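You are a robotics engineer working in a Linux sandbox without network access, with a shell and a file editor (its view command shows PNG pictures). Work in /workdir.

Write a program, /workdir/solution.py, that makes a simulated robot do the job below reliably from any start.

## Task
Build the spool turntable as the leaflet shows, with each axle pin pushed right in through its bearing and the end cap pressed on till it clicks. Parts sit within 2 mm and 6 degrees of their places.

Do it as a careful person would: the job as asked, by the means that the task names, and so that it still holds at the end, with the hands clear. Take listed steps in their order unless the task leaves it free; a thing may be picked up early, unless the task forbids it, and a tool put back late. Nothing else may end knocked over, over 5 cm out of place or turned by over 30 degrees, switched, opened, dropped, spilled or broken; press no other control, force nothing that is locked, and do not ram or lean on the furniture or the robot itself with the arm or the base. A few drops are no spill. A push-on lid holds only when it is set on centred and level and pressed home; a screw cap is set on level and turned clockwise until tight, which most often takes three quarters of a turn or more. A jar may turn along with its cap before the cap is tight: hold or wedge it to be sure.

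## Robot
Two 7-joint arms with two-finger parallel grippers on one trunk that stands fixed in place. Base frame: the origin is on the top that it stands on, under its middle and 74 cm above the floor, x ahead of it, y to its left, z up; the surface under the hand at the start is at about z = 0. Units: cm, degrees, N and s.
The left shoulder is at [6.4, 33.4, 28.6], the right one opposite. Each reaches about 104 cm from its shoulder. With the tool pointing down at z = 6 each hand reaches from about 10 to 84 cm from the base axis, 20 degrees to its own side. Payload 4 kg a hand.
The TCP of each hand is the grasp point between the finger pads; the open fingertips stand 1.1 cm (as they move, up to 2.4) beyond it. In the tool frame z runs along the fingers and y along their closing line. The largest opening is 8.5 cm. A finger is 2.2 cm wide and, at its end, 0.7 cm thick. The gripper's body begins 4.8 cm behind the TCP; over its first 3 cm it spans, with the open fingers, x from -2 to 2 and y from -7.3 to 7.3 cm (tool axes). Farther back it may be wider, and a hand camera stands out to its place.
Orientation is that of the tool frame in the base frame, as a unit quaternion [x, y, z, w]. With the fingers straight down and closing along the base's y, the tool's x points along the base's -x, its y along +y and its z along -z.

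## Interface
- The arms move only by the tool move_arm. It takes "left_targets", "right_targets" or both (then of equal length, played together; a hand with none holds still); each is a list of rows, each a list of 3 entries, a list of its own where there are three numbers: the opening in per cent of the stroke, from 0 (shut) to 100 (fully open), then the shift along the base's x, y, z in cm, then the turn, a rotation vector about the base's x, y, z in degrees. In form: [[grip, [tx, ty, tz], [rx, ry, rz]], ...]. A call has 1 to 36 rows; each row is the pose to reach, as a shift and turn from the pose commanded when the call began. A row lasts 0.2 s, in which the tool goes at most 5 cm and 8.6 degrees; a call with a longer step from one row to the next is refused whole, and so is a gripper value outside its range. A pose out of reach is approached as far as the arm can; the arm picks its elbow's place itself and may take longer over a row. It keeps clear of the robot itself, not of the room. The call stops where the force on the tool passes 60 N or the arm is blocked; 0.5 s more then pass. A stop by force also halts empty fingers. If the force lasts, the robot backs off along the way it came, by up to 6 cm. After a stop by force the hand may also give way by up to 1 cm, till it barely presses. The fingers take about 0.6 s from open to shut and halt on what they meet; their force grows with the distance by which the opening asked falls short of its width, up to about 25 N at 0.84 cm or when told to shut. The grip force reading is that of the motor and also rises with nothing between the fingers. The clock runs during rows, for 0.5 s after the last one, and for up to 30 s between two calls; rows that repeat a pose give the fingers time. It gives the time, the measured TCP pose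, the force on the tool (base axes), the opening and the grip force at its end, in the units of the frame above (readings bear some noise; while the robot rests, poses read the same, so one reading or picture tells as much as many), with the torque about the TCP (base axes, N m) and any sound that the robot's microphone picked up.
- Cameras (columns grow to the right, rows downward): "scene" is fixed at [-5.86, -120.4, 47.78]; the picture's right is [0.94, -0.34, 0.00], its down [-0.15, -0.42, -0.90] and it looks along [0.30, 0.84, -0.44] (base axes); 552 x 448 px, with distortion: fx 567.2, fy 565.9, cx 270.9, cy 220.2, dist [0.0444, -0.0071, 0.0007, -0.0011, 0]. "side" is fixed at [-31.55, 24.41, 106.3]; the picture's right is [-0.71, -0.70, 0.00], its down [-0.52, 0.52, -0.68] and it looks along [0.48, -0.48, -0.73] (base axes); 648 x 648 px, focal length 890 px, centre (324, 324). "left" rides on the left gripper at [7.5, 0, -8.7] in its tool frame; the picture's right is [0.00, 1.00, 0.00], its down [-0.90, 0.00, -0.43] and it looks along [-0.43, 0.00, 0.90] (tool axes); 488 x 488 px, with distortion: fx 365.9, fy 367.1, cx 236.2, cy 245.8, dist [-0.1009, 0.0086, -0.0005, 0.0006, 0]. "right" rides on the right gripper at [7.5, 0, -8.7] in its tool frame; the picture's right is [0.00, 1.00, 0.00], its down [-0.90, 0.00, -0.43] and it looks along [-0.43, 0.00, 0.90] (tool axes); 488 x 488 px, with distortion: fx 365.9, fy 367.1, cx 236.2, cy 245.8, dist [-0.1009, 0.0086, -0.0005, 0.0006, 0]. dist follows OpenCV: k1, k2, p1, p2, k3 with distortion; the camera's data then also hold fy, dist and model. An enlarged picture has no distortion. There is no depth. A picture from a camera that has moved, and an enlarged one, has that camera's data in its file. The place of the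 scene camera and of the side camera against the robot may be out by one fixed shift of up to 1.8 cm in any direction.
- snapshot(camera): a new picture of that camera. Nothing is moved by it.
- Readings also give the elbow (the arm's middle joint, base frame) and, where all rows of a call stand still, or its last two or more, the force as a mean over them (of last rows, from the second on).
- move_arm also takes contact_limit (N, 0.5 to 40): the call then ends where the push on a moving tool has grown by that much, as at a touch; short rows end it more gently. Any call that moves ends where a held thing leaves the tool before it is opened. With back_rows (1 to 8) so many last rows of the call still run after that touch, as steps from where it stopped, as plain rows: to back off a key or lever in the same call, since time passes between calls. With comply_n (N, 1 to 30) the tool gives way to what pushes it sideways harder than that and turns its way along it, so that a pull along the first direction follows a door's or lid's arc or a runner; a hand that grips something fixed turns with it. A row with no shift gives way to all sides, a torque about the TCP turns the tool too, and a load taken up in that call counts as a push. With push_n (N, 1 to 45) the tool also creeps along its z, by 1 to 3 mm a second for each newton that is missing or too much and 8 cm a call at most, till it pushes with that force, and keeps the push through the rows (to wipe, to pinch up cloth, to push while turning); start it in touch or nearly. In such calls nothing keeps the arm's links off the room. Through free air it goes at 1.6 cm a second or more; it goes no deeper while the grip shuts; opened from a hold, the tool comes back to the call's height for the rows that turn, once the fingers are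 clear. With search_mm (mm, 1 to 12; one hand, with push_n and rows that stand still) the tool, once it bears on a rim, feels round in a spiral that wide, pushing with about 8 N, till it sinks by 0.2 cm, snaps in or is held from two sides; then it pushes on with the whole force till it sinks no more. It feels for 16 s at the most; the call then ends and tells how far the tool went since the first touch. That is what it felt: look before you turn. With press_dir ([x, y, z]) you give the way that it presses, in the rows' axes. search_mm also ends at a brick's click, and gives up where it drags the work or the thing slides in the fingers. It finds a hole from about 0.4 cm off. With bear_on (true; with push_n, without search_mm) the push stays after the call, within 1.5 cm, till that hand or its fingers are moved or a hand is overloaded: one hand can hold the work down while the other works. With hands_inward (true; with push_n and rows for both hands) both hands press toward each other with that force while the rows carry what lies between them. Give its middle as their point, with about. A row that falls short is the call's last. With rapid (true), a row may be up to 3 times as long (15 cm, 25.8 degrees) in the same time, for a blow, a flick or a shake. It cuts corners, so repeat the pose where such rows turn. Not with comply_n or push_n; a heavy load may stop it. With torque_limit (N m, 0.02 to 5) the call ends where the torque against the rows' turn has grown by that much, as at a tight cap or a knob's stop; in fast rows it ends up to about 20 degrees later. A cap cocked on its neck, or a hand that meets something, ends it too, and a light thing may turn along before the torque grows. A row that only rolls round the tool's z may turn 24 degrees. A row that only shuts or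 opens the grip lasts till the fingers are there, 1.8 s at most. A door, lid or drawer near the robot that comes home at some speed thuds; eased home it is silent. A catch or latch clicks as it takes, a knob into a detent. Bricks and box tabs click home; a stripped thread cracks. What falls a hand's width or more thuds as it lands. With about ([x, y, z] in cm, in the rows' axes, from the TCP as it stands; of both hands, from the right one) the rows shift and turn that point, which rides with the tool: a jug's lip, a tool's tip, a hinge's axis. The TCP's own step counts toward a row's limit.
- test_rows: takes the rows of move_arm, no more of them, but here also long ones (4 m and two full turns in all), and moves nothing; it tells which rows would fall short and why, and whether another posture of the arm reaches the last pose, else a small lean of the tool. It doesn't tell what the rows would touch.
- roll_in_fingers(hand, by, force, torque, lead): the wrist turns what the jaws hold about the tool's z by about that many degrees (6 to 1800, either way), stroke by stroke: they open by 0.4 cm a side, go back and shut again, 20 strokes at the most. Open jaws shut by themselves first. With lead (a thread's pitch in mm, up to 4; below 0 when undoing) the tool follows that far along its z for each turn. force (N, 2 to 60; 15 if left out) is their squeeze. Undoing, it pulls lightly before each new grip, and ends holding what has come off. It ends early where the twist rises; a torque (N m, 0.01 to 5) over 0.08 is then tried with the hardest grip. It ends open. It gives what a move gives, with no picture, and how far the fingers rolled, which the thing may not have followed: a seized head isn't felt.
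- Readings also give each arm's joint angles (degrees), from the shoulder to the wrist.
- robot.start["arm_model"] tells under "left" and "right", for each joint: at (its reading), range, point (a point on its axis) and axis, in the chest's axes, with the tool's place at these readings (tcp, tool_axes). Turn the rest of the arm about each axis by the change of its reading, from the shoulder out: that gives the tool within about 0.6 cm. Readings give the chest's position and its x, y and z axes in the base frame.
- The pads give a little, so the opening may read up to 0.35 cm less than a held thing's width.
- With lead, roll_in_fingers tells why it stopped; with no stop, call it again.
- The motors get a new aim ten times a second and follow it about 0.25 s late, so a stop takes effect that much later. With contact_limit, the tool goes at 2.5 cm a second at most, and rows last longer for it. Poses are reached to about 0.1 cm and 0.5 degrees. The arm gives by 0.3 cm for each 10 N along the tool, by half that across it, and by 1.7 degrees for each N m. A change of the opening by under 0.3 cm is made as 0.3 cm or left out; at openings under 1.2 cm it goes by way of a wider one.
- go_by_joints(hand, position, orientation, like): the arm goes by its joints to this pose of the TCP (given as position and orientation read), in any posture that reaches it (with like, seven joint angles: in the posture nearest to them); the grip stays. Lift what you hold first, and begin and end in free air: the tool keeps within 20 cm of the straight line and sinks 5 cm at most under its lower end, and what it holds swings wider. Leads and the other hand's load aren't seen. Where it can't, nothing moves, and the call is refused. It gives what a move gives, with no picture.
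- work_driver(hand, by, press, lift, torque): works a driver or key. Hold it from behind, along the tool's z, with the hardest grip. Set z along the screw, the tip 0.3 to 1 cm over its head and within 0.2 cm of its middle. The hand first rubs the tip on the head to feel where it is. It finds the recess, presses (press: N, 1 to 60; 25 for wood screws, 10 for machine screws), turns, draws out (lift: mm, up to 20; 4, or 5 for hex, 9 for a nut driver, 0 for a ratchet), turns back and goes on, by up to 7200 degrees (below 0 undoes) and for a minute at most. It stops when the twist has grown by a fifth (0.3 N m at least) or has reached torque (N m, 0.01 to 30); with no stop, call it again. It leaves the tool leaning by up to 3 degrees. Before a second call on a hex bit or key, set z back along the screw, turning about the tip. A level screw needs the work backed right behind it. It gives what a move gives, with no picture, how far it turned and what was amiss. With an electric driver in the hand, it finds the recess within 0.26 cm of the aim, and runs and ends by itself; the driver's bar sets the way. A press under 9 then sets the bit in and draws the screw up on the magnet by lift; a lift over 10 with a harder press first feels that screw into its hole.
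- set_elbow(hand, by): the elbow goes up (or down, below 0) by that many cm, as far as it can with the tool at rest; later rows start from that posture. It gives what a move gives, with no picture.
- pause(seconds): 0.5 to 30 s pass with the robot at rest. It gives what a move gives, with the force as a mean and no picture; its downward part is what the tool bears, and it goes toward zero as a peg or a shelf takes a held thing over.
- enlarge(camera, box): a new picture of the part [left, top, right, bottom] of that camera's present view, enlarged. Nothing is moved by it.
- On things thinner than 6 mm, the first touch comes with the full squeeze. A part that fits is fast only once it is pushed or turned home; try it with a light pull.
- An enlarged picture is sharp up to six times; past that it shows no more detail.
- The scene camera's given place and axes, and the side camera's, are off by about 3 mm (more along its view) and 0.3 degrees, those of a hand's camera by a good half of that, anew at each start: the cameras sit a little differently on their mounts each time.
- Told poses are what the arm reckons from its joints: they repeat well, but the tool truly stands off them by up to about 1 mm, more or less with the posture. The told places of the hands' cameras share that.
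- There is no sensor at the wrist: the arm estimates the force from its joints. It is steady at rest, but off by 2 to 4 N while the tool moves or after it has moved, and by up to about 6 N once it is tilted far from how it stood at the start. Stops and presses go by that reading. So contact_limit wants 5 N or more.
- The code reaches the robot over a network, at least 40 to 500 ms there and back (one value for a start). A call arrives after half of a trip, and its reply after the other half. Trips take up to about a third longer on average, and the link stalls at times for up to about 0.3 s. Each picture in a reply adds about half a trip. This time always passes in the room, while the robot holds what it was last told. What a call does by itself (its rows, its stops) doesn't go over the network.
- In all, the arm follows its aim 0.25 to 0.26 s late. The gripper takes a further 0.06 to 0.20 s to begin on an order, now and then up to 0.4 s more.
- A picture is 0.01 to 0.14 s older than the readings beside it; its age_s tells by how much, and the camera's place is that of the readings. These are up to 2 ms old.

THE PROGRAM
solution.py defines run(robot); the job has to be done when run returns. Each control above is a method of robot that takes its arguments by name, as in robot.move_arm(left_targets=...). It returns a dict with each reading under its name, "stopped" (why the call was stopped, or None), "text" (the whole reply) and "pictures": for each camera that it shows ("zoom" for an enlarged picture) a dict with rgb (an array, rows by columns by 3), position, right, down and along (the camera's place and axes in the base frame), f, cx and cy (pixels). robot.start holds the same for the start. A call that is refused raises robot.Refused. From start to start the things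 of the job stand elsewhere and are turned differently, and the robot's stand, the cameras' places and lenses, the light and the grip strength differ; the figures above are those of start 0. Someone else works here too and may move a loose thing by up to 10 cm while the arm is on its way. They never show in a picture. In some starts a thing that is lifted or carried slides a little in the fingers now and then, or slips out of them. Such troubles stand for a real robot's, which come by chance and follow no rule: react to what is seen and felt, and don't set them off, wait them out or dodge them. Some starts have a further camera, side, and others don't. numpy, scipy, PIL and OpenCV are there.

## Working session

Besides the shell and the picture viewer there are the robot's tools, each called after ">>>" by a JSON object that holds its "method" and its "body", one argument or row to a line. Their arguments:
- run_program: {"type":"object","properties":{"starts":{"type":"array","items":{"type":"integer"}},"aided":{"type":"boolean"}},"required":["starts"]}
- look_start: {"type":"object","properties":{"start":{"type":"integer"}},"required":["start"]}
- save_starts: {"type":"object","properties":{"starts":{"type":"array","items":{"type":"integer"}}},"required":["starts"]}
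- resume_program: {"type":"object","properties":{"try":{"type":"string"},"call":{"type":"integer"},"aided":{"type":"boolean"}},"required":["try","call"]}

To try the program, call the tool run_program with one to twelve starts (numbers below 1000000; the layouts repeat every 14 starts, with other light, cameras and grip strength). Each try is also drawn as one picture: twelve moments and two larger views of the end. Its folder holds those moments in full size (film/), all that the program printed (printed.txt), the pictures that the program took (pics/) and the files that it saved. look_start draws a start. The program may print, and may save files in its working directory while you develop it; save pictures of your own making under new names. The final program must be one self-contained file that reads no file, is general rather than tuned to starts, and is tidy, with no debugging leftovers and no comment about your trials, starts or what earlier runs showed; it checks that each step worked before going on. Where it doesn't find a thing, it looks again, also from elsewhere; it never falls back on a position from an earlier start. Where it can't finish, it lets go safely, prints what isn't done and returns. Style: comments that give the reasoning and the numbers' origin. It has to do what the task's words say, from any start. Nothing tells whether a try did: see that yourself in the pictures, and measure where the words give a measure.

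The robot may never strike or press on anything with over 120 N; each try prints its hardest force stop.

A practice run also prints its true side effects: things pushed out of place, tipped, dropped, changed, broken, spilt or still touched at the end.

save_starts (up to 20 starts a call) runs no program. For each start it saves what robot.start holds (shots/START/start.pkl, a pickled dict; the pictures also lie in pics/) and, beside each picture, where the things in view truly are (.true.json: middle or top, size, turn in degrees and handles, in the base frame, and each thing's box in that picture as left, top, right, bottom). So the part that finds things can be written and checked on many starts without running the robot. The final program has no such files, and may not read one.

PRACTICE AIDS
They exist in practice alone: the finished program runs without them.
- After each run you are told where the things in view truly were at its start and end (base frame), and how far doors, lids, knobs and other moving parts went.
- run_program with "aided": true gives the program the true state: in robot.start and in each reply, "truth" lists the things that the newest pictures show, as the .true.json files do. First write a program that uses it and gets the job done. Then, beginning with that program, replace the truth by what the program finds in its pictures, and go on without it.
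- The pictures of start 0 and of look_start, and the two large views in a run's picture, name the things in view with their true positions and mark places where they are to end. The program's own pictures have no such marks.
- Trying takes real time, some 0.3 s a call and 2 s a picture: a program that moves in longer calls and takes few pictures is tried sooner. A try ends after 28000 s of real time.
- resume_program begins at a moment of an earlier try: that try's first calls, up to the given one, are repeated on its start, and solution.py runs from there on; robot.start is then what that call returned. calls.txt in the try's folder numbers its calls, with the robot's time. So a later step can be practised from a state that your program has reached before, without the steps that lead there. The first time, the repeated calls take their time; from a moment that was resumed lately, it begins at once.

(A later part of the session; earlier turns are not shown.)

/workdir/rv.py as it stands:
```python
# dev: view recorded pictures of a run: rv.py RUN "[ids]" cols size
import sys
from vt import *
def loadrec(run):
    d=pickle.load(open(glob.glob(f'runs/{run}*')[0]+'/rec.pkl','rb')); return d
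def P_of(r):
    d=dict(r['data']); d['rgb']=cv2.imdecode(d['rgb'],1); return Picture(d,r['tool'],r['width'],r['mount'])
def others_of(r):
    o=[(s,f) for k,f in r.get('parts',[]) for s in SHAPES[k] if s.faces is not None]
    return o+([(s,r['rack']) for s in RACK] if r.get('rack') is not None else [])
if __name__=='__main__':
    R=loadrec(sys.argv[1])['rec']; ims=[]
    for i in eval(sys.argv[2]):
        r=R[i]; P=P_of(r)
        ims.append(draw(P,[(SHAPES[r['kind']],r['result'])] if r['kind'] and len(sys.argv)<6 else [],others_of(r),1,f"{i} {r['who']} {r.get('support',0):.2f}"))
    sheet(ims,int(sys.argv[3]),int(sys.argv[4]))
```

```bash
cd /workdir && ./py rv.py 024_start8 "[44,48,73,92]" 2 700; grep -A12 '"axle pin"' shots/*/pics/*scene.true.json 2>/dev/null | head -30; ls shots | head -3; cat vt.py
```

```text
shots/0/pics/000_scene.true.json:{"time_s": 0.0, "things": [{"name": "turntable base", "centre": [24.8, -51.1, 3.0], "size": [12.2, 12.2, 6.0], "yaw": -139.0, "tilt": 0, "foot_top_z": [0.0, 6.0], "box": [260, 241, 338, 296]}, {"name": "ball bearing", "centre": [28.9, -24.8, 1.5], "size": [2.2, 2.2, 0.7], "yaw": 0.0, "tilt": 90, "foot_top_z": [0.3, 2.7], "box": [262, 193, 273, 203]}, {"name": "axle pin", "centre": [18.9, -33.8, 0.7], "size": [1.4, 1.6, 3.5], "yaw": -141.0, "tilt": 90, "foot_top_z": [0.0, 1.4], "box": [223, 224, 239, 237]}, {"name": "ball bearing", "centre": [28.9, -28.8, 1.5], "size": [2.2, 2.2, 0.7], "yaw": 0.0, "tilt": 90, "foot_top_z": [0.3, 2.7], "box": [268, 200, 281, 211]}, {"name": "axle pin", "centre": [19.1, -29.1, 0.7], "size": [1.4, 1.6, 3.5], "yaw": -175.0, "tilt": 90, "foot_top_z": [0.0, 1.4], "box": [216, 215, 235, 224]}, {"name": "ball bearing", "centre": [28.9, -32.8, 1.5], "size": [2.2, 2.2, 0.7], "yaw": 0.0, "tilt": 90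, "foot_top_z": [0.3, 2.7], "box": [276, 209, 289, 220]}, {"name": "axle pin", "centre": [18.8, -18.4, 0.7], "size": [1.4, 1.6, 3.5], "yaw": -166.0, "tilt": 90, "foot_top_z": [0.0, 1.4], "box": [200, 193, 218, 202]}, {"name": "ball bearing", "centre": [29.0, -21.4, 1.6], "size": [2.2, 2.2, 0.7], "yaw": -90.0, "tilt": 0, "foot_top_z": [1.2, 1.9], "box": [257, 188, 268, 195]}, {"name": "platter", "centre": [37.1, -73.6, 1.1], "size": [13.6, 13.6, 2.2], "yaw": 112.0, "tilt": 0, "foot_top_z": [0.0, 2.2], "box": [400, 311, 511, 381]}, {"name": "end cap", "centre": [10.5, -63.4, 0.8], "size": [2.2, 2.2, 1.5], "yaw": -25.0, "tilt": 0, "foot_top_z": [0.0, 1.5], "box": [226, 328, 243, 347]}, {"name": "leaflet", "centre": [48.1, -38.3, 13.3], "size": [42.0, 19.3, 26.5], "yaw": -88.0, "tilt": 0, "foot_top_z": [0.0, 26.5], "box": [296, 53, 518, 286]}, {"name": "leaflet", "centre": [48.9, 17.0, 13.3], "size": [42.0, 19.3, 26.5], "yaw": -90.0, "tilt": 0, "foot_top_z": [0.0, 26.5], "box": [228, 23, 344, 163]}, {"name": "clamp nut", "centre": [25.3, 15.6, 7.0], "size": [2.1, 2.1, 2.2], "yaw": -90.0, "tilt": 0, "foot_top_z": [5.9, 8.1], "box": [194, 112, 203, 123]}, {"name": "clogged hot end", "centre": [20.9, -0.1, 1.5], "size": [2.2, 6.7, 2.2], "yaw": -90.0, "tilt": 3, "foot_top_z": [0.3, 2.7], "box": [184, 156, 213, 168]}, {"name": "fan shroud", "centre": [22.8, 17.0, 5.0], "size": [4.4, 6.6, 3.8], "yaw": -90.0, "tilt": 0, "foot_top_z": [3.1, 6.9], "box": [177, 115, 203, 136]}]}
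--
shots/1/pics/000_scene.true.json:{"time_s": 0.0, "things": [{"name": "turntable base", "centre": [28.0, -30.8, 3.0], "size": [12.2, 12.2, 6.0], "yaw": 118.0, "tilt": 0, "foot_top_z": [0.0, 6.0], "box": [222, 246, 260, 281]}, {"name": "ball bearing", "centre": [28.9, -9.8, 1.5], "size": [2.2, 2.2, 0.7], "yaw": 0.0, "tilt": 90, "foot_top_z": [0.3, 2.7], "box": [175, 285, 185, 296]}, {"name": "axle pin", "centre": [17.6, -18.2, 0.7], "size": [1.4, 1.6, 3.5], "yaw": 146.0, "tilt": 90, "foot_top_z": [0.0, 1.4]}, {"name": "ball bearing", "centre": [28.9, -13.8, 1.5], "size": [2.2, 2.2, 0.7], "yaw": 0.0, "tilt": 90, "foot_top_z": [0.3, 2.7], "box": [189, 280, 199, 291]}, {"name": "axle pin", "centre": [1.5, -21.8, 0.7], "size": [1.4, 1.6, 3.5], "yaw": 151.0, "tilt": 90, "foot_top_z": [0.0, 1.4], "box": [326, 304, 334, 314]}, {"name": "ball bearing", "centre": [28.9, -17.8, 1.5], "size": [2.2, 2.2, 0.7], "yaw": 0.0, "tilt": 90, "foot_top_z": [0.3, 2.7], "box": [202, 275, 212, 286]}, {"name": "axle pin", "centre": [6.9, -13.7, 0.7], "size": [1.4, 1.6, 3.5], "yaw": -153.0, "tilt": 90, "foot_top_z": [0.0, 1.4]}, {"name": "ball bearing", "centre": [29.0, -6.4, 1.6], "size": [2.2, 2.2, 0.7], "yaw": -90.0, "tilt": 0, "foot_top_z": [1.2, 1.9], "box": [162, 292, 173, 299]}, {"name": "platter", "centre": [28.9, -49.6, 1.1], "size": [13.6, 13.6, 2.2], "yaw": -12.0, "tilt": 0, "foot_top_z": [0.0, 2.2], "box": [281, 241, 315, 260]}, {"name": "end cap", "centre": [16.5, -56.6, 0.8], "size": [2.2, 2.2, 1.5], "yaw": 154.0, "tilt": 0, "foot_top_z": [0.0, 1.5]}, {"name": "leaflet", "centre": [49.5, -36.9, 13.3], "size": [42.0, 19.3, 26.5], "yaw": -90.0, "tilt": 0, "foot_top_z": [0.0, 26.5], "box": [110, 139, 269, 279]}, {"name": "leaflet", "centre": [48.9, 32.0, 13.3], "size": [42.0, 19.3, 26.5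], "yaw": -90.0, "tilt": 0, "foot_top_z": [0.0, 26.5], "box": [-15, 247, 41, 344]}]}
--
shots/10/pics/000_scene.true.json:{"time_s": 0.0, "things": [{"name": "turntable base", "centre": [22.6, -44.0, 3.0], "size": [12.2, 12.2, 6.0], "yaw": 3.0, "tilt": 0, "foot_top_z": [0.0, 6.0], "box": [217, 228, 257, 264]}, {"name": "ball bearing", "centre": [28.9, -14.8, 1.5], "size": [2.2, 2.2, 0.7], "yaw": 0.0, "tilt": 90, "foot_top_z": [0.3, 2.7], "box": [139, 297, 151, 308]}, {"name": "axle pin", "centre": [23.4, -23.9, 0.7], "size": [1.4, 1.6, 3.5], "yaw": -175.0, "tilt": 90, "foot_top_z": [0.0, 1.4], "box": [185, 287, 203, 296]}, {"name": "ball bearing", "centre": [28.9, -18.8, 1.5], "size": [2.2, 2.2, 0.7], "yaw": 0.0, "tilt": 90, "foot_top_z": [0.3, 2.7], "box": [152, 287, 162, 298]}, {"name": "axle pin", "centre": [9.0, -21.2, 0.7], "size": [1.4, 1.6, 3.5], "yaw": 152.0, "tilt": 90, "foot_top_z": [0.0, 1.4]}, {"name": "ball bearing", "centre": [28.9, -22.8, 1.5], "size": [2.2, 2.2, 0.7], "yaw": 0.0, "tilt": 90, "foot_top_z": [0.3, 2.7], "box": [162, 278, 173, 288]}, {"name": "axle pin", "centre": [3.6, -14.8, 0.7], "size": [1.4, 1.6, 3.5], "yaw": -163.0, "tilt": 90, "foot_top_z": [0.0, 1.4], "box": [254, 335, 271, 343]}, {"name": "ball bearing", "centre": [29.0, -11.4, 1.6], "size": [2.2, 2.2, 0.7], "yaw": -90.0, "tilt": 0, "foot_top_z": [1.2, 1.9], "box": [128, 306, 140, 316]}, {"name": "platter", "centre": [28.4, -62.0, 1.1], "size": [13.6, 13.6, 2.2], "yaw": -24.0, "tilt": 0, "foot_top_z": [0.0, 2.2], "box": [229, 205, 265, 229]}, {"name": "end cap", "centre": [4.3, -55.3, 0.8], "size": [2.2, 2.2, 1.5], "yaw": -172.0, "tilt": 0, "foot_top_z": [0.0, 1.5], "box": [328, 240, 338, 249]}, {"name": "leaflet", "centre": [50.1, -35.7, 13.3], "size": [42.0, 19.3, 26.5], "yaw": -86.0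, "tilt": 0, "foot_top_z": [0.0, 26.5], "box": [30, 111, 200, 295]}, {"name": "leaflet", "centre": [48.9, 27.0, 13.3], "size": [42.0, 19.3, 26.5], "yaw": -90.0, "tilt": 0, "foot_top_z": [0.0, 26.5], "box": [-9, 302, 8, 329]}]}
--
shots/11/pics/000_scene.true.json:{"time_s": 0.0, "things": [{"name": "turntable base", "centre": [21.6, -29.7, 3.0], "size": [12.2, 12.2, 6.0], "yaw": 56.0, "tilt": 0, "foot_top_z": [0.0, 6.0], "box": [240, 263, 297, 316]}, {"name": "ball bearing", "centre": [28.9, -4.8, 1.5], "size": [2.2, 2.2, 0.7], "yaw": 0.0, "tilt": 90, "foot_top_z": [0.3, 2.7], "box": [118, 335, 133, 352]}, {"name": "axle pin", "centre": [12.2, -13.6, 0.7], "size": [1.4, 1.6, 3.5], "yaw": 154.0, "tilt": 90, "foot_top_z": [0.0, 1.4]}, {"name": "ball bearing", "centre": [28.9, -8.8, 1.5], "size": [2.2, 2.2, 0.7], "yaw": 0.0, "tilt": 90, "foot_top_z": [0.3, 2.7], "box": [141, 323, 155, 339]}, {"name": "axle pin", "centre": [22.1, -17.9, 0.7], "size": [1.4, 1.6, 3.5], "yaw": 163.0, "tilt": 90, "foot_top_z": [0.0, 1.4], "box": [220, 316, 239, 333]}, {"name": "ball bearing", "centre": [28.9, -12.8, 1.5], "size": [2.2, 2.2, 0.7], "yaw": 0.0, "tilt": 90, "foot_top_z": [0.3, 2.7], "box": [162, 311, 176, 327]}, {"name": "axle pin", "centre": [22.5, -11.4, 0.7], "size": [1.4, 1.6, 3.5], "yaw": -140.0, "tilt": 90, "foot_top_z": [0.0, 1.4], "box": [182, 336, 208, 349]}, {"name": "ball bearing", "centre": [29.0, -1.4, 1.6], "size": [2.2, 2.2, 0.7], "yaw": -90.0, "tilt": 0, "foot_top_z": [1.2, 1.9], "box": [95, 348, 113, 363]}, {"name": "platter", "centre": [14.6, -53.2, 1.1], "size": [13.6, 13.6, 2.2], "yaw": -21.0, "tilt": 0, "foot_top_z": [0.0, 2.2], "box": [344, 250, 418, 266]}, {"name": "end cap", "centre": [-0.3, -21.5, 0.8], "size": [2.2, 2.2, 1.5], "yaw": -46.0, "tilt": 0, "foot_top_z":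 [0.0, 1.5], "box": [372, 355, 390, 375]}, {"name": "leaflet", "centre": [46.9, -25.2, 13.3], "size": [42.0, 19.3, 26.5], "yaw": -90.0, "tilt": 0, "foot_top_z": [0.0, 26.5], "box": [-8, 103, 261, 336]}]}
--
shots/12/pics/000_scene.true.json:{"time_s": 0.0, "things": [{"name": "turntable base", "centre": [19.1, -32.9, 3.0], "size": [12.2, 12.2, 6.0], "yaw": 102.0, "tilt": 0, "foot_top_z": [0.0, 6.0], "box": [265, 255, 310, 291]}, {"name": "ball bearing", "centre": [28.9, -9.8, 1.5], "size": [2.2, 2.2, 0.7], "yaw": 0.0, "tilt": 90, "foot_top_z": [0.3, 2.7], "box": [164, 288, 174, 300]}, {"name": "axle pin", "centre": [17.3, -18.8, 0.7], "size": [1.4, 1.6, 3.5], "yaw": -179.0, "tilt": 90, "foot_top_z": [0.0, 1.4]}, {"name": "ball bearing", "centre": [28.9, -13.8, 1.5], "size": [2.2, 2.2, 0.7], "yaw": 0.0, "tilt": 90, "foot_top_z": [0.3, 2.7], "box": [179, 283, 189, 295]}, {"name": "axle pin", "centre": [23.6, -20.1, 0.7], "size": [1.4, 1.6, 3.5], "yaw": -176.0, "tilt": 90, "foot_top_z": [0.0, 1.4]}, {"name": "ball bearing", "centre": [28.9, -17.8, 1.5], "size": [2.2, 2.2, 0.7], "yaw": 0.0, "tilt": 90, "foot_top_z": [0.3, 2.7], "box": [194, 279, 204, 290]}, {"name": "ball bearing", "centre": [29.0, -6.4, 1.6], "size": [2.2, 2.2, 0.7], "yaw": -90.0, "tilt": 0, "foot_top_z": [1.2, 1.9], "box": [149, 295, 161, 302]}, {"name": "platter", "centre": [24.8, -53.7, 1.1], "size": [13.6, 13.6, 2.2], "yaw": 19.0, "tilt": 0, "foot_top_z": [0.0, 2.2], "box": [286, 248, 312, 266]}, {"name": "end cap", "centre": [-1.6, -37.5, 0.8], "size": [2.2, 2.2, 1.5], "yaw": 87.0, "tilt": 0, "foot_top_z": [0.0, 1.5], "box": [373, 288, 385, 299]}, {"name": "leaflet", "centre": [44.1, -21.4, 13.3], "size": [42.0, 19.3, 26.5], "yaw": -86.0, "tilt": 0, "foot_top_z": [0.0, 26.5], "box": [57, 148, 250, 309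]}, {"name": "clogged hot end", "centre": [20.9, 14.9, 1.5], "size": [2.2, 6.7, 2.2], "yaw": -90.0, "tilt": 3, "foot_top_z": [0.3, 2.7], "box": [68, 336, 100, 356]}, {"name": "leaflet", "centre": [48.9, 32.0, 13.3], "size": [42.0, 19.3, 26.5], "yaw": -90.0, "tilt": 0, "foot_top_z": [0.0, 26.5], "box": [-14, 238, 17, 268]}]}
--
shots/13/pics/000_scene.true.json:{"time_s": 0.0, "things": [{"name": "turntable base", "centre": [22.3, -39.5, 3.0], "size": [12.2, 12.2, 6.0], "yaw": -72.0, "tilt": 0, "foot_top_z": [0.0, 6.0], "box": [270, 257, 313, 294]}, {"name": "ball bearing", "centre": [28.9, -14.8, 1.5], "size": [2.2, 2.2, 0.7], "yaw": 0.0, "tilt": 90, "foot_top_z": [0.3, 2.7], "box": [182, 294, 191, 305]}, {"name": "axle pin", "centre": [11.0, -26.4, 0.7], "size": [1.4, 1.6, 3.5], "yaw": 168.0, "tilt": 90, "foot_top_z": [0.0, 1.4], "box": [286, 309, 301, 322]}, {"name": "ball bearing", "centre": [28.9, -18.8, 1.5], "size": [2.2, 2.2, 0.7], "yaw": 0.0, "tilt": 90, "foot_top_z": [0.3, 2.7], "box": [199, 288, 208, 300]}, {"name": "axle pin", "centre": [18.8, -27.0, 0.7], "size": [1.4, 1.6, 3.5], "yaw": 179.0, "tilt": 90, "foot_top_z": [0.0, 1.4], "box": [260, 297, 276, 308]}, {"name": "ball bearing", "centre": [28.9, -22.8, 1.5], "size": [2.2, 2.2, 0.7], "yaw": 0.0, "tilt": 90, "foot_top_z": [0.3, 2.7]}, {"name": "axle pin", "centre": [19.5, -20.0, 0.7], "size": [1.4, 1.6, 3.5], "yaw": 177.0, "tilt": 90, "foot_top_z": [0.0, 1.4], "box": [236, 307, 246, 318]}, {"name": "ball bearing", "centre": [29.0, -11.4, 1.6], "size": [2.2, 2.2, 0.7], "yaw": -90.0, "tilt": 0, "foot_top_z": [1.2, 1.9], "box": [166, 301, 178, 309]}, {"name": "platter", "centre": [17.9, -58.9, 1.1], "size": [13.6, 13.6, 2.2], "yaw": 108.0, "tilt": 0, "foot_top_z": [0.0, 2.2], "box": [362, 255, 399, 278]}, {"name":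 "end cap", "centre": [6.5, -44.6, 0.8], "size": [2.2, 2.2, 1.5], "yaw": 145.0, "tilt": 0, "foot_top_z": [0.0, 1.5], "box": [365, 290, 377, 301]}, {"name": "leaflet", "centre": [50.8, -33.9, 13.3], "size": [42.0, 19.3, 26.5], "yaw": -88.0, "tilt": 0, "foot_top_z": [0.0, 26.5], "box": [100, 137, 286, 292]}, {"name": "clogged hot end", "centre": [20.9, 9.9, 1.5], "size": [2.2, 6.7, 2.2], "yaw": -90.0, "tilt": 3, "foot_top_z": [0.3, 2.7], "box": [77, 348, 104, 371]}, {"name": "leaflet", "centre": [48.9, 27.0, 13.3], "size": [42.0, 19.3, 26.5], "yaw": -90.0, "tilt": 0, "foot_top_z": [0.0, 26.5], "box": [-15, 170, 62, 343]}]}
--
shots/2/pics/000_scene.true.json:{"time_s": 0.0, "things": [{"name": "turntable base", "centre": [25.7, -22.5, 3.0], "size": [12.2, 12.2, 6.0], "yaw": 112.0, "tilt": 0, "foot_top_z": [0.0, 6.0], "box": [182, 256, 263, 315]}, {"name": "ball bearing", "centre": [28.9, -4.8, 1.5], "size": [2.2, 2.2, 0.7], "yaw": 0.0, "tilt": 90, "foot_top_z": [0.3, 2.7], "box": [259, 349, 276, 366]}, {"name": "axle pin", "centre": [11.8, -15.6, 0.7], "size": [1.4, 1.6, 3.5], "yaw": -155.0, "tilt": 90, "foot_top_z": [0.0, 1.4], "box": [316, 270, 332, 287]}, {"name": "ball bearing", "centre": [28.9, -8.8, 1.5], "size": [2.2, 2.2, 0.7], "yaw": 0.0, "tilt": 90, "foot_top_z": [0.3, 2.7], "box": [243, 332, 259, 348]}, {"name": "axle pin", "centre": [1.0, -17.5, 0.7], "size": [1.4, 1.6, 3.5], "yaw": -141.0, "tilt": 90, "foot_top_z": [0.0, 1.4], "box": [364, 245, 375, 261]}, {"name": "ball bearing", "centre": [28.9, -12.8, 1.5], "size": [2.2, 2.2, 0.7], "yaw": 0.0, "tilt": 90, "foot_top_z": [0.3, 2.7], "box": [227, 316, 244, 332]}, {"name": "axle pin", "centre": [17.4, -0.4, 0.7], "size": [1.4, 1.6, 3.5], "yaw": 165.0, "tilt": 90, "foot_top_z": [0.0, 1.4], "box": [346, 340, 374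, 354]}, {"name": "ball bearing", "centre": [29.0, -1.4, 1.6], "size": [2.2, 2.2, 0.7], "yaw": -90.0, "tilt": 0, "foot_top_z": [1.2, 1.9], "box": [273, 365, 291, 382]}, {"name": "platter", "centre": [15.2, -52.8, 1.1], "size": [13.6, 13.6, 2.2], "yaw": -169.0, "tilt": 0, "foot_top_z": [0.0, 2.2], "box": [158, 181, 228, 214]}, {"name": "end cap", "centre": [12.8, -26.8, 0.8], "size": [2.2, 2.2, 1.5], "yaw": -71.0, "tilt": 0, "foot_top_z": [0.0, 1.5], "box": [271, 242, 284, 257]}, {"name": "leaflet", "centre": [49.4, -30.3, 13.3], "size": [42.0, 19.3, 26.5], "yaw": -85.0, "tilt": 0, "foot_top_z": [0.0, 26.5], "box": [-16, 172, 184, 446]}]}
--
shots/3/pics/000_scene.true.json:{"time_s": 0.0, "things": [{"name": "turntable base", "centre": [22.1, -37.1, 3.0], "size": [12.2, 12.2, 6.0], "yaw": -15.0, "tilt": 0, "foot_top_z": [0.0, 6.0], "box": [267, 259, 341, 309]}, {"name": "ball bearing", "centre": [28.9, -9.8, 1.5], "size": [2.2, 2.2, 0.7], "yaw": 0.0, "tilt": 90, "foot_top_z": [0.3, 2.7], "box": [127, 311, 140, 328]}, {"name": "axle pin", "centre": [22.6, -26.7, 0.7], "size": [1.4, 1.6, 3.5], "yaw": -170.0, "tilt": 90, "foot_top_z": [0.0, 1.4], "box": [245, 302, 268, 314]}, {"name": "ball bearing", "centre": [28.9, -13.8, 1.5], "size": [2.2, 2.2, 0.7], "yaw": 0.0, "tilt": 90, "foot_top_z": [0.3, 2.7], "box": [152, 304, 164, 315]}, {"name": "axle pin", "centre": [16.1, -21.9, 0.7], "size": [1.4, 1.6, 3.5], "yaw": -173.0, "tilt": 90, "foot_top_z": [0.0, 1.4], "box": [253, 321, 278, 333]}, {"name": "ball bearing", "centre": [28.9, -17.8, 1.5], "size": [2.2, 2.2, 0.7], "yaw": 0.0, "tilt": 90, "foot_top_z": [0.3, 2.7], "box": [175, 298, 187, 307]}, {"name": "axle pin", "centre": [7.8, -14.3, 0.7], "size": [1.4, 1.6, 3.5], "yaw": -137.0, "tilt": 90, "foot_top_z": [0.0, 1.4]}, {"name":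 "ball bearing", "centre": [29.0, -6.4, 1.6], "size": [2.2, 2.2, 0.7], "yaw": -90.0, "tilt": 0, "foot_top_z": [1.2, 1.9], "box": [102, 321, 119, 331]}, {"name": "platter", "centre": [27.2, -57.4, 1.1], "size": [13.6, 13.6, 2.2], "yaw": -48.0, "tilt": 0, "foot_top_z": [0.0, 2.2], "box": [319, 255, 342, 275]}, {"name": "leaflet", "centre": [51.0, -32.1, 13.3], "size": [42.0, 19.3, 26.5], "yaw": -88.0, "tilt": 0, "foot_top_z": [0.0, 26.5], "box": [38, 122, 283, 307]}, {"name": "clogged hot end", "centre": [20.9, 14.9, 1.5], "size": [2.2, 6.7, 2.2], "yaw": -90.0, "tilt": 3, "foot_top_z": [0.3, 2.7]}, {"name": "leaflet", "centre": [48.9, 32.0, 13.3], "size": [42.0, 19.3, 26.5], "yaw": -90.0, "tilt": 0, "foot_top_z": [0.0, 26.5]}]}
< truncated lines 16-17 >
...": 90, "foot_top_z": [0.0, 1.4], "box": [307, 310, 328, 321]}, {"name": "ball bearing", "centre": [28.9, -12.8, 1.5], "size": [2.2, 2.2, 0.7], "yaw": 0.0, "tilt": 90, "foot_top_z": [0.3, 2.7], "box": [223, 298, 236, 308]}, {"name": "axle pin", "centre": [23.9, 1.6, 0.7], "size": [1.4, 1.6, 3.5], "yaw": -164.0, "tilt": 90, "foot_top_z": [0.0, 1.4], "box": [250, 335, 274, 347]}, {"name": "ball bearing", "centre": [29.0, -1.4, 1.6], "size": [2.2, 2.2, 0.7], "yaw": -90.0, "tilt": 0, "foot_top_z": [1.2, 1.9], "box": [222, 325, 236, 334]}, {"name": "platter", "centre": [21.3, -48.4, 1.1], "size": [13.6, 13.6, 2.2], "yaw": 4.0, "tilt": 0, "foot_top_z": [0.0, 2.2], "box": [235, 245, 293, 265]}, {"name": "end cap", "centre": [9.4, -42.3, 0.8], "size": [2.2, 2.2, 1.5], "yaw": 134.0, "tilt": 0, "foot_top_z": [0.0, 1.5], "box": [314, 256, 318, 264]}, {"name": "leaflet", "centre": [48.6, -21.5, 13.3], "size": [42.0, 19.3, 26.5], "yaw": -89.0, "tilt": 0, "foot_top_z": [0.0, 26.5], "box": [50, 145, 185, 345]}, {"name": "clogged hot end",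 "centre": [20.9, 19.9, 1.5], "size": [2.2, 6.7, 2.2], "yaw": -90.0, "tilt": 3, "foot_top_z": [0.3, 2.7], "box": [264, 387, 319, 406]}, {"name": "clamp nut", "centre": [25.3, 35.6, 7.0], "size": [2.1, 2.1, 2.2], "yaw": -90.0, "tilt": 0, "foot_top_z": [5.9, 8.1], "box": [250, 411, 273, 440]}, {"name": "leaflet", "centre": [48.9, 37.0, 13.3], "size": [42.0, 19.3, 26.5], "yaw": -90.0, "tilt": 0, "foot_top_z": [0.0, 26.5], "box": [-16, 192, 146, 453]}]}
--
shots/5/pics/000_scene.true.json:{"time_s": 0.0, "things": [{"name": "turntable base", "centre": [11.3, -57.2, 3.0], "size": [12.2, 12.2, 6.0], "yaw": 140.0, "tilt": 0, "foot_top_z": [0.0, 6.0], "box": [215, 282, 292, 341]}, {"name": "ball bearing", "centre": [28.9, -34.8, 1.5], "size": [2.2, 2.2, 0.7], "yaw": 0.0, "tilt": 90, "foot_top_z": [0.3, 2.7], "box": [258, 217, 268, 227]}, {"name": "axle pin", "centre": [20.6, -45.2, 0.7], "size": [1.4, 1.6, 3.5], "yaw": 155.0, "tilt": 90, "foot_top_z": [0.0, 1.4], "box": [249, 256, 268, 266]}, {"name": "ball bearing", "centre": [28.9, -38.8, 1.5], "size": [2.2, 2.2, 0.7], "yaw": 0.0, "tilt": 90, "foot_top_z": [0.3, 2.7], "box": [269, 224, 279, 235]}, {"name": "axle pin", "centre": [25.1, -51.8, 0.7], "size": [1.4, 1.6, 3.5], "yaw": 179.0, "tilt": 90, "foot_top_z": [0.0, 1.4], "box": [290, 263, 308, 275]}, {"name": "ball bearing", "centre": [28.9, -42.8, 1.5], "size": [2.2, 2.2, 0.7], "yaw": 0.0, "tilt": 90, "foot_top_z": [0.3, 2.7], "box": [281, 232, 291, 243]}, {"name": "axle pin", "centre": [15.4, -37.4, 0.7], "size": [1.4, 1.6, 3.5], "yaw": -157.0, "tilt": 90, "foot_top_z": [0.0, 1.4], "box": [204, 245, 220, 258]}, {"name": "ball bearing", "centre": [29.0, -31.4, 1.6], "size": [2.2, 2.2, 0.7], "yaw": -90.0, "tilt": 0, "foot_top_z": [1.2, 1.9], "box": [249, 212, 259, 219]}, {"name":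 "platter", "centre": [29.2, -64.9, 1.1], "size": [13.6, 13.6, 2.2], "yaw": 82.0, "tilt": 0, "foot_top_z": [0.0, 2.2], "box": [327, 274, 411, 326]}, {"name": "end cap", "centre": [13.4, -74.0, 0.8], "size": [2.2, 2.2, 1.5], "yaw": -156.0, "tilt": 0, "foot_top_z": [0.0, 1.5], "box": [328, 361, 345, 381]}, {"name": "leaflet", "centre": [50.5, -60.2, 13.3], "size": [42.0, 19.3, 26.5], "yaw": -87.0, "tilt": 0, "foot_top_z": [0.0, 26.5], "box": [317, 87, 554, 323]}, {"name": "leaflet", "centre": [48.9, 7.0, 13.3], "size": [42.0, 19.3, 26.5], "yaw": -90.0, "tilt": 0, "foot_top_z": [0.0, 26.5], "box": [173, 50, 308, 184]}, {"name": "clamp nut", "centre": [25.3, 5.6, 7.0], "size": [2.1, 2.1, 2.2], "yaw": -90.0, "tilt": 0, "foot_top_z": [5.9, 8.1]}, {"name": "fan shroud", "centre": [22.8, 7.0, 5.0], "size": [4.4, 6.6, 3.8], "yaw": -90.0, "tilt": 0, "foot_top_z": [3.1, 6.9]}, {"name": "clogged hot end", "centre": [20.9, -10.1, 1.5], "size": [2.2, 6.7, 2.2], "yaw": -90.0, "tilt": 3, "foot_top_z": [0.3, 2.7], "box": [176, 185, 188, 196]}, {"name": "scrap tray", "centre": [23.0, 27.0, 1.3], "size": [13.0, 10.0, 2.5], "yaw": -87.0, "tilt": 0, "foot_top_z": [0.0, 2.5], "box": [98, 138, 114, 158]}]}
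--
shots/6/pics/000_scene.true.json:{"time_s": 0.0, "things": [{"name": "turntable base", "centre": [22.7, -26.1, 3.0], "size": [12.2, 12.2, 6.0], "yaw": 170.0, "tilt": 0, "foot_top_z": [0.0, 6.0], "box": [119, 253, 193, 301]}, {"name": "ball bearing", "centre": [23.9, 0.2, 1.5], "size": [2.2, 2.2, 0.7], "yaw": 0.0, "tilt": 90, "foot_top_z": [0.3, 2.7], "box": [212, 335, 230, 353]}, {"name": "axle pin", "centre": [11.5, -22.9, 0.7], "size": [1.4, 1.6, 3.5], "yaw": -154.0, "tilt": 90, "foot_top_z": [0.0, 1.4], "box": [216, 268, 233, 280]}, {"name": "ball bearing", "centre": [23.9, -3.8, 1.5], "size": [2.2, 2.2, 0.7], "yaw": 0.0, "tilt": 90, "foot_top_z": [0.3, 2.7], "box": [199, 323, 216, 340]}, {"name": "axle pin", "centre": [14.9, -2.2, 0.7], "size": [1.4, 1.6, 3.5], "yaw": -157.0, "tilt": 90, "foot_top_z": [0.0, 1.4], "box": [261, 316, 281, 332]}, {"name": "ball bearing", "centre": [23.9, -7.8, 1.5], "size": [2.2, 2.2, 0.7], "yaw": 0.0, "tilt": 90, "foot_top_z": [0.3, 2.7], "box": [187, 313, 203, 328]}, {"name": "axle pin", "centre": [6.1, 6.1, 0.7], "size": [1.4, 1.6, 3.5], "yaw": -158.0, "tilt": 90, "foot_top_z": [0.0, 1.4], "box": [347, 323, 366, 340]}, {"name": "ball bearing", "centre": [24.0, 3.6, 1.6], "size": [2.2, 2.2, 0.7], "yaw": -90.0, "tilt": 0, "foot_top_z": [1.2, 1.9], "box": [224, 349, 242, 362]}, {"name": "platter", "centre": [23.3, -46.2, 1.1], "size": [13.6, 13.6, 2.2], "yaw": 106.0, "tilt": 0, "foot_top_z": [0.0, 2.2], "box": [80, 239, 151, 266]}, {"name": "end cap", "centre": [-0.9, -23.7, 0.8], "size": [2.2, 2.2, 1.5], "yaw": 13.0, "tilt": 0, "foot_top_z": [0.0, 1.5], "box": [273, 255, 285, 266]}, {"name": "leaflet", "centre": [44.7, -24.3, 13.3], "size": [42.0, 19.3, 26.5], "yaw": -86.0, "tilt": 0, "foot_top_z": [0.0, 26.5], "box": [-13, 184, 138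, 412]}]}
--
shots/7/pics/000_scene.true.json:{"time_s": 0.0, "things": [{"name": "turntable base", "centre": [27.8, -32.8, 3.0], "size": [12.2, 12.2, 6.0], "yaw": 109.0, "tilt": 0, "foot_top_z": [0.0, 6.0], "box": [120, 247, 201, 303]}, {"name": "ball bearing", "centre": [28.9, -4.8, 1.5], "size": [2.2, 2.2, 0.7], "yaw": 0.0, "tilt": 90, "foot_top_z": [0.3, 2.7], "box": [250, 357, 268, 376]}, {"name": "axle pin", "centre": [8.2, -13.7, 0.7], "size": [1.4, 1.6, 3.5], "yaw": 146.0, "tilt": 90, "foot_top_z": [0.0, 1.4], "box": [328, 287, 353, 298]}, {"name": "ball bearing", "centre": [28.9, -8.8, 1.5], "size": [2.2, 2.2, 0.7], "yaw": 0.0, "tilt": 90, "foot_top_z": [0.3, 2.7], "box": [231, 342, 250, 360]}, {"name": "axle pin", "centre": [1.2, -14.9, 0.7], "size": [1.4, 1.6, 3.5], "yaw": 180.0, "tilt": 90, "foot_top_z": [0.0, 1.4], "box": [359, 269, 381, 282]}, {"name": "ball bearing", "centre": [28.9, -12.8, 1.5], "size": [2.2, 2.2, 0.7], "yaw": 0.0, "tilt": 90, "foot_top_z": [0.3, 2.7], "box": [215, 327, 232, 345]}, {"name": "axle pin", "centre": [11.2, -7.8, 0.7], "size": [1.4, 1.6, 3.5], "yaw": 161.0, "tilt": 90, "foot_top_z": [0.0, 1.4], "box": [341, 308, 367, 321]}, {"name": "ball bearing", "centre": [29.0, -1.4, 1.6], "size": [2.2, 2.2, 0.7], "yaw": -90.0, "tilt": 0, "foot_top_z": [1.2, 1.9], "box": [267, 373, 286, 390]}, {"name": "platter", "centre": [17.7, -52.0, 1.1], "size": [13.6, 13.6, 2.2], "yaw": -180.0, "tilt": 0, "foot_top_z": [0.0, 2.2], "box": [127, 214, 201, 245]}, {"name": "end cap", "centre": [11.3, -24.0, 0.8], "size": [2.2, 2.2, 1.5], "yaw": -166.0, "tilt": 0, "foot_top_z": [0.0, 1.5], "box": [275, 265, 289, 279]}, {"name": "leaflet", "centre": [50.6, -17.3, 13.3], "size": [42.0, 19.3, 26.5], "yaw": -91.0, "tilt": 0, "foot_top_z": [0.0, 26.5], "box":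 [-16, 209, 172, 453]}]}
--
shots/8/pics/000_scene.true.json:{"time_s": 0.0, "things": [{"name": "turntable base", "centre": [25.0, -21.3, 3.0], "size": [12.2, 12.2, 6.0], "yaw": 7.0, "tilt": 0, "foot_top_z": [0.0, 6.0], "box": [147, 241, 229, 300]}, {"name": "ball bearing", "centre": [28.9, 0.2, 1.5], "size": [2.2, 2.2, 0.7], "yaw": 0.0, "tilt": 90, "foot_top_z": [0.3, 2.7], "box": [225, 355, 243, 374]}, {"name": "axle pin", "centre": [20.7, -10.4, 0.7], "size": [1.4, 1.6, 3.5], "yaw": -164.0, "tilt": 90, "foot_top_z": [0.0, 1.4], "box": [238, 290, 261, 308]}, {"name": "ball bearing", "centre": [28.9, -3.8, 1.5], "size": [2.2, 2.2, 0.7], "yaw": 0.0, "tilt": 90, "foot_top_z": [0.3, 2.7], "box": [210, 336, 228, 353]}, {"name": "axle pin", "centre": [6.0, -11.1, 0.7], "size": [1.4, 1.6, 3.5], "yaw": 165.0, "tilt": 90, "foot_top_z": [0.0, 1.4], "box": [317, 258, 341, 270]}, {"name": "ball bearing", "centre": [28.9, -7.8, 1.5], "size": [2.2, 2.2, 0.7], "yaw": 0.0, "tilt": 90, "foot_top_z": [0.3, 2.7], "box": [196, 318, 213, 336]}, {"name": "axle pin", "centre": [17.1, -3.8, 0.7], "size": [1.4, 1.6, 3.5], "yaw": 166.0, "tilt": 90, "foot_top_z": [0.0, 1.4], "box": [283, 309, 310, 322]}, {"name": "ball bearing", "centre": [29.0, 3.6, 1.6], "size": [2.2, 2.2, 0.7], "yaw": -90.0, "tilt": 0, "foot_top_z": [1.2, 1.9], "box": [238, 373, 258, 391]}, {"name": "platter", "centre": [26.8, -42.8, 1.1], "size": [13.6, 13.6, 2.2], "yaw": 174.0, "tilt": 0, "foot_top_z": [0.0, 2.2], "box": [86, 197, 165, 239]}, {"name": "end cap", "centre": [16.3, -45.7, 0.8], "size": [2.2, 2.2, 1.5], "yaw": 170.0, "tilt": 0, "foot_top_z": [0.0, 1.5], "box": [168, 187, 181, 199]}, {"name": "leaflet", "centre": [49.4, -17.5, 13.3], "size": [42.0, 19.3, 26.5], "yaw": -96.0, "tilt": 0, "foot_top_z": [0.0, 26.5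], "box": [-14, 173, 146, 451]}]}
--
shots/9/pics/000_scene.true.json:{"time_s": 0.0, "things": [{"name": "turntable base", "centre": [28.4, -39.8, 3.0], "size": [12.2, 12.2, 6.0], "yaw": 145.0, "tilt": 0, "foot_top_z": [0.0, 6.0], "box": [169, 254, 246, 303]}, {"name": "ball bearing", "centre": [28.9, -14.8, 1.5], "size": [2.2, 2.2, 0.7], "yaw": 0.0, "tilt": 90, "foot_top_z": [0.3, 2.7], "box": [107, 331, 126, 350]}, {"name": "axle pin", "centre": [15.8, -32.4, 0.7], "size": [1.4, 1.6, 3.5], "yaw": 156.0, "tilt": 90, "foot_top_z": [0.0, 1.4], "box": [258, 306, 281, 320]}, {"name": "ball bearing", "centre": [28.9, -18.8, 1.5], "size": [2.2, 2.2, 0.7], "yaw": 0.0, "tilt": 90, "foot_top_z": [0.3, 2.7], "box": [125, 320, 143, 338]}, {"name": "axle pin", "centre": [19.0, -24.9, 0.7], "size": [1.4, 1.6, 3.5], "yaw": -170.0, "tilt": 90, "foot_top_z": [0.0, 1.4], "box": [212, 321, 240, 334]}, {"name": "ball bearing", "centre": [28.9, -22.8, 1.5], "size": [2.2, 2.2, 0.7], "yaw": 0.0, "tilt": 90, "foot_top_z": [0.3, 2.7], "box": [142, 310, 159, 326]}, {"name": "axle pin", "centre": [13.0, -12.7, 0.7], "size": [1.4, 1.6, 3.5], "yaw": -165.0, "tilt": 90, "foot_top_z": [0.0, 1.4], "box": [217, 370, 249, 383]}, {"name": "ball bearing", "centre": [29.0, -11.4, 1.6], "size": [2.2, 2.2, 0.7], "yaw": -90.0, "tilt": 0, "foot_top_z": [1.2, 1.9], "box": [88, 345, 109, 359]}, {"name": "platter", "centre": [6.1, -62.6, 1.1], "size": [13.6, 13.6, 2.2], "yaw": 17.0, "tilt": 0, "foot_top_z": [0.0, 2.2], "box": [376, 252, 411, 278]}, {"name": "end cap", "centre": [15.1, -45.2, 0.8], "size": [2.2, 2.2, 1.5], "yaw": 122.0, "tilt": 0, "foot_top_z": [0.0, 1.5], "box": [291, 279, 304, 292]}, {"name": "leaflet", "centre": [50.1, -35.3, 13.3], "size": [42.0, 19.3, 26.5], "yaw": -93.0, "tilt": 0, "foot_top_z":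 [0.0, 26.5], "box": [2, 115, 190, 343]}, {"name": "leaflet", "centre": [48.9, 27.0, 13.3], "size": [42.0, 19.3, 26.5], "yaw": -90.0, "tilt": 0, "foot_top_z": [0.0, 26.5]}, {"name": "clogged hot end", "centre": [20.9, 9.9, 1.5], "size": [2.2, 6.7, 2.2], "yaw": -90.0, "tilt": 3, "foot_top_z": [0.3, 2.7]}]}
0
1
10
# dev: helpers for offline vision tests
import pickle,glob,importlib
from lib import *
import lib
np.set_printoptions(precision=3,suppress=True,linewidth=170)
def load(run):
    return pickle.load(open(glob.glob(f'runs/{run}*' if '_' in str(run) else f'runs/{int(run):03d}_*')[0]+'/saved.pkl','rb'))
def tool_of(r,h): return pose(r[h+'_position'],Rotation.from_quat(r[h+'_orientation']).as_matrix())
def pic(s,err=np.zeros(3)):
    tag,h,p,r,t=s
    return Picture(p,tool_of(r,h),r[h+'_width'],CAMERA_PLACE+err)
NAMES={'base':'turntable base','bearing':'ball bearing','pin':'axle pin','platter':'platter','cap':'end cap'}
def true_pose(t,kind):
    c=np.array(t['centre'],float)
    if kind=='base': return pose([c[0],c[1],0],turn(Z,t['yaw']+30))
    if kind=='platter': return pose(c-1.1*Z)
    if kind=='cap': return pose(c)
    if kind=='bearing': return pose(c) if t['tilt']<45 or t['tilt']>135 else pose(c,turn(Z,t['yaw']+90)@turn(Y,90))
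    if kind=='pin':
        R=turn(Z,t['yaw']+180)@turn(Y,90)@turn(Z,90); return pose(c-0.25*R[:,2],R)
def trues(s,kind,T=None):
    return [true_pose(t,kind) for t in (T or s[4] or s[3].get('truth')) if t['name']==NAMES[kind]]
def draw(P,items,others=(),k=2,text=''):
    im=cv2.resize((255*(P.rgb/255)**0.8)[:,:,::-1].astype('u1'),None,fx=k,fy=k,interpolation=cv2.INTER_CUBIC)
    for shape,fr in items:
        for solid,pts,n in visible_outlines(P,shape,fr,P.hand+list(others)):
            for u,v in P.project(pts): cv2.circle(im,(int(round((u+.5)*k-.5)),int(round((v+.5)*k-.5))),1 if k>1 else 0,(255,255,0),-1)
    im=im[::-1,::-1].copy(); cv2.putText(im,text,(4,16),0,.5,(0,255,255),1); return im
def sheet(ims,cols,size,f='pics/m.png'):
    ims=[cv2.resize(i,(size,size),interpolation=cv2.INTER_AREA) for i in ims]
    ims+=[np.zeros_like(ims[0])]*(-len(ims)%cols)
    cv2.imwrite(f,np.vstack([np.hstack(ims[i:i+cols]) for i in range(0,len(ims),cols)]))
def resid(P,shape,fr,others=()):
    out=[]
    for solid,pts,n in visible_outlines(P,shape,fr,P.hand+list(others)):
        c=P.colour(solid.colour) if solid.colour else None
        m,cl=nearest_edges(P,P.project(pts),n,8,1-c if solid.hole else c)
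        g=cl>0.3
        if g.sum()>3: out.append(f"{shape.index(solid)}:{np.median(m[g])/P.scale(pts.mean(0))*10:+.2f}({g.sum()}/{len(g)})")
    return ' '.join(out)
def undist(s,err=np.zeros(3)):
    tag,h,p,r,t=s
    K=np.array([[p['f'],0,p['cx']],[0,p['fy'],p['cy']],[0,0,1]]); K2=K.copy(); K2[1,1]=p['f']
    q=dict(p); q['rgb']=cv2.undistort(p['rgb'],K,np.array(p['dist']),None,K2)
    return Picture(q,tool_of(r,h),r[h+'_width'],CAMERA_PLACE+err)
```

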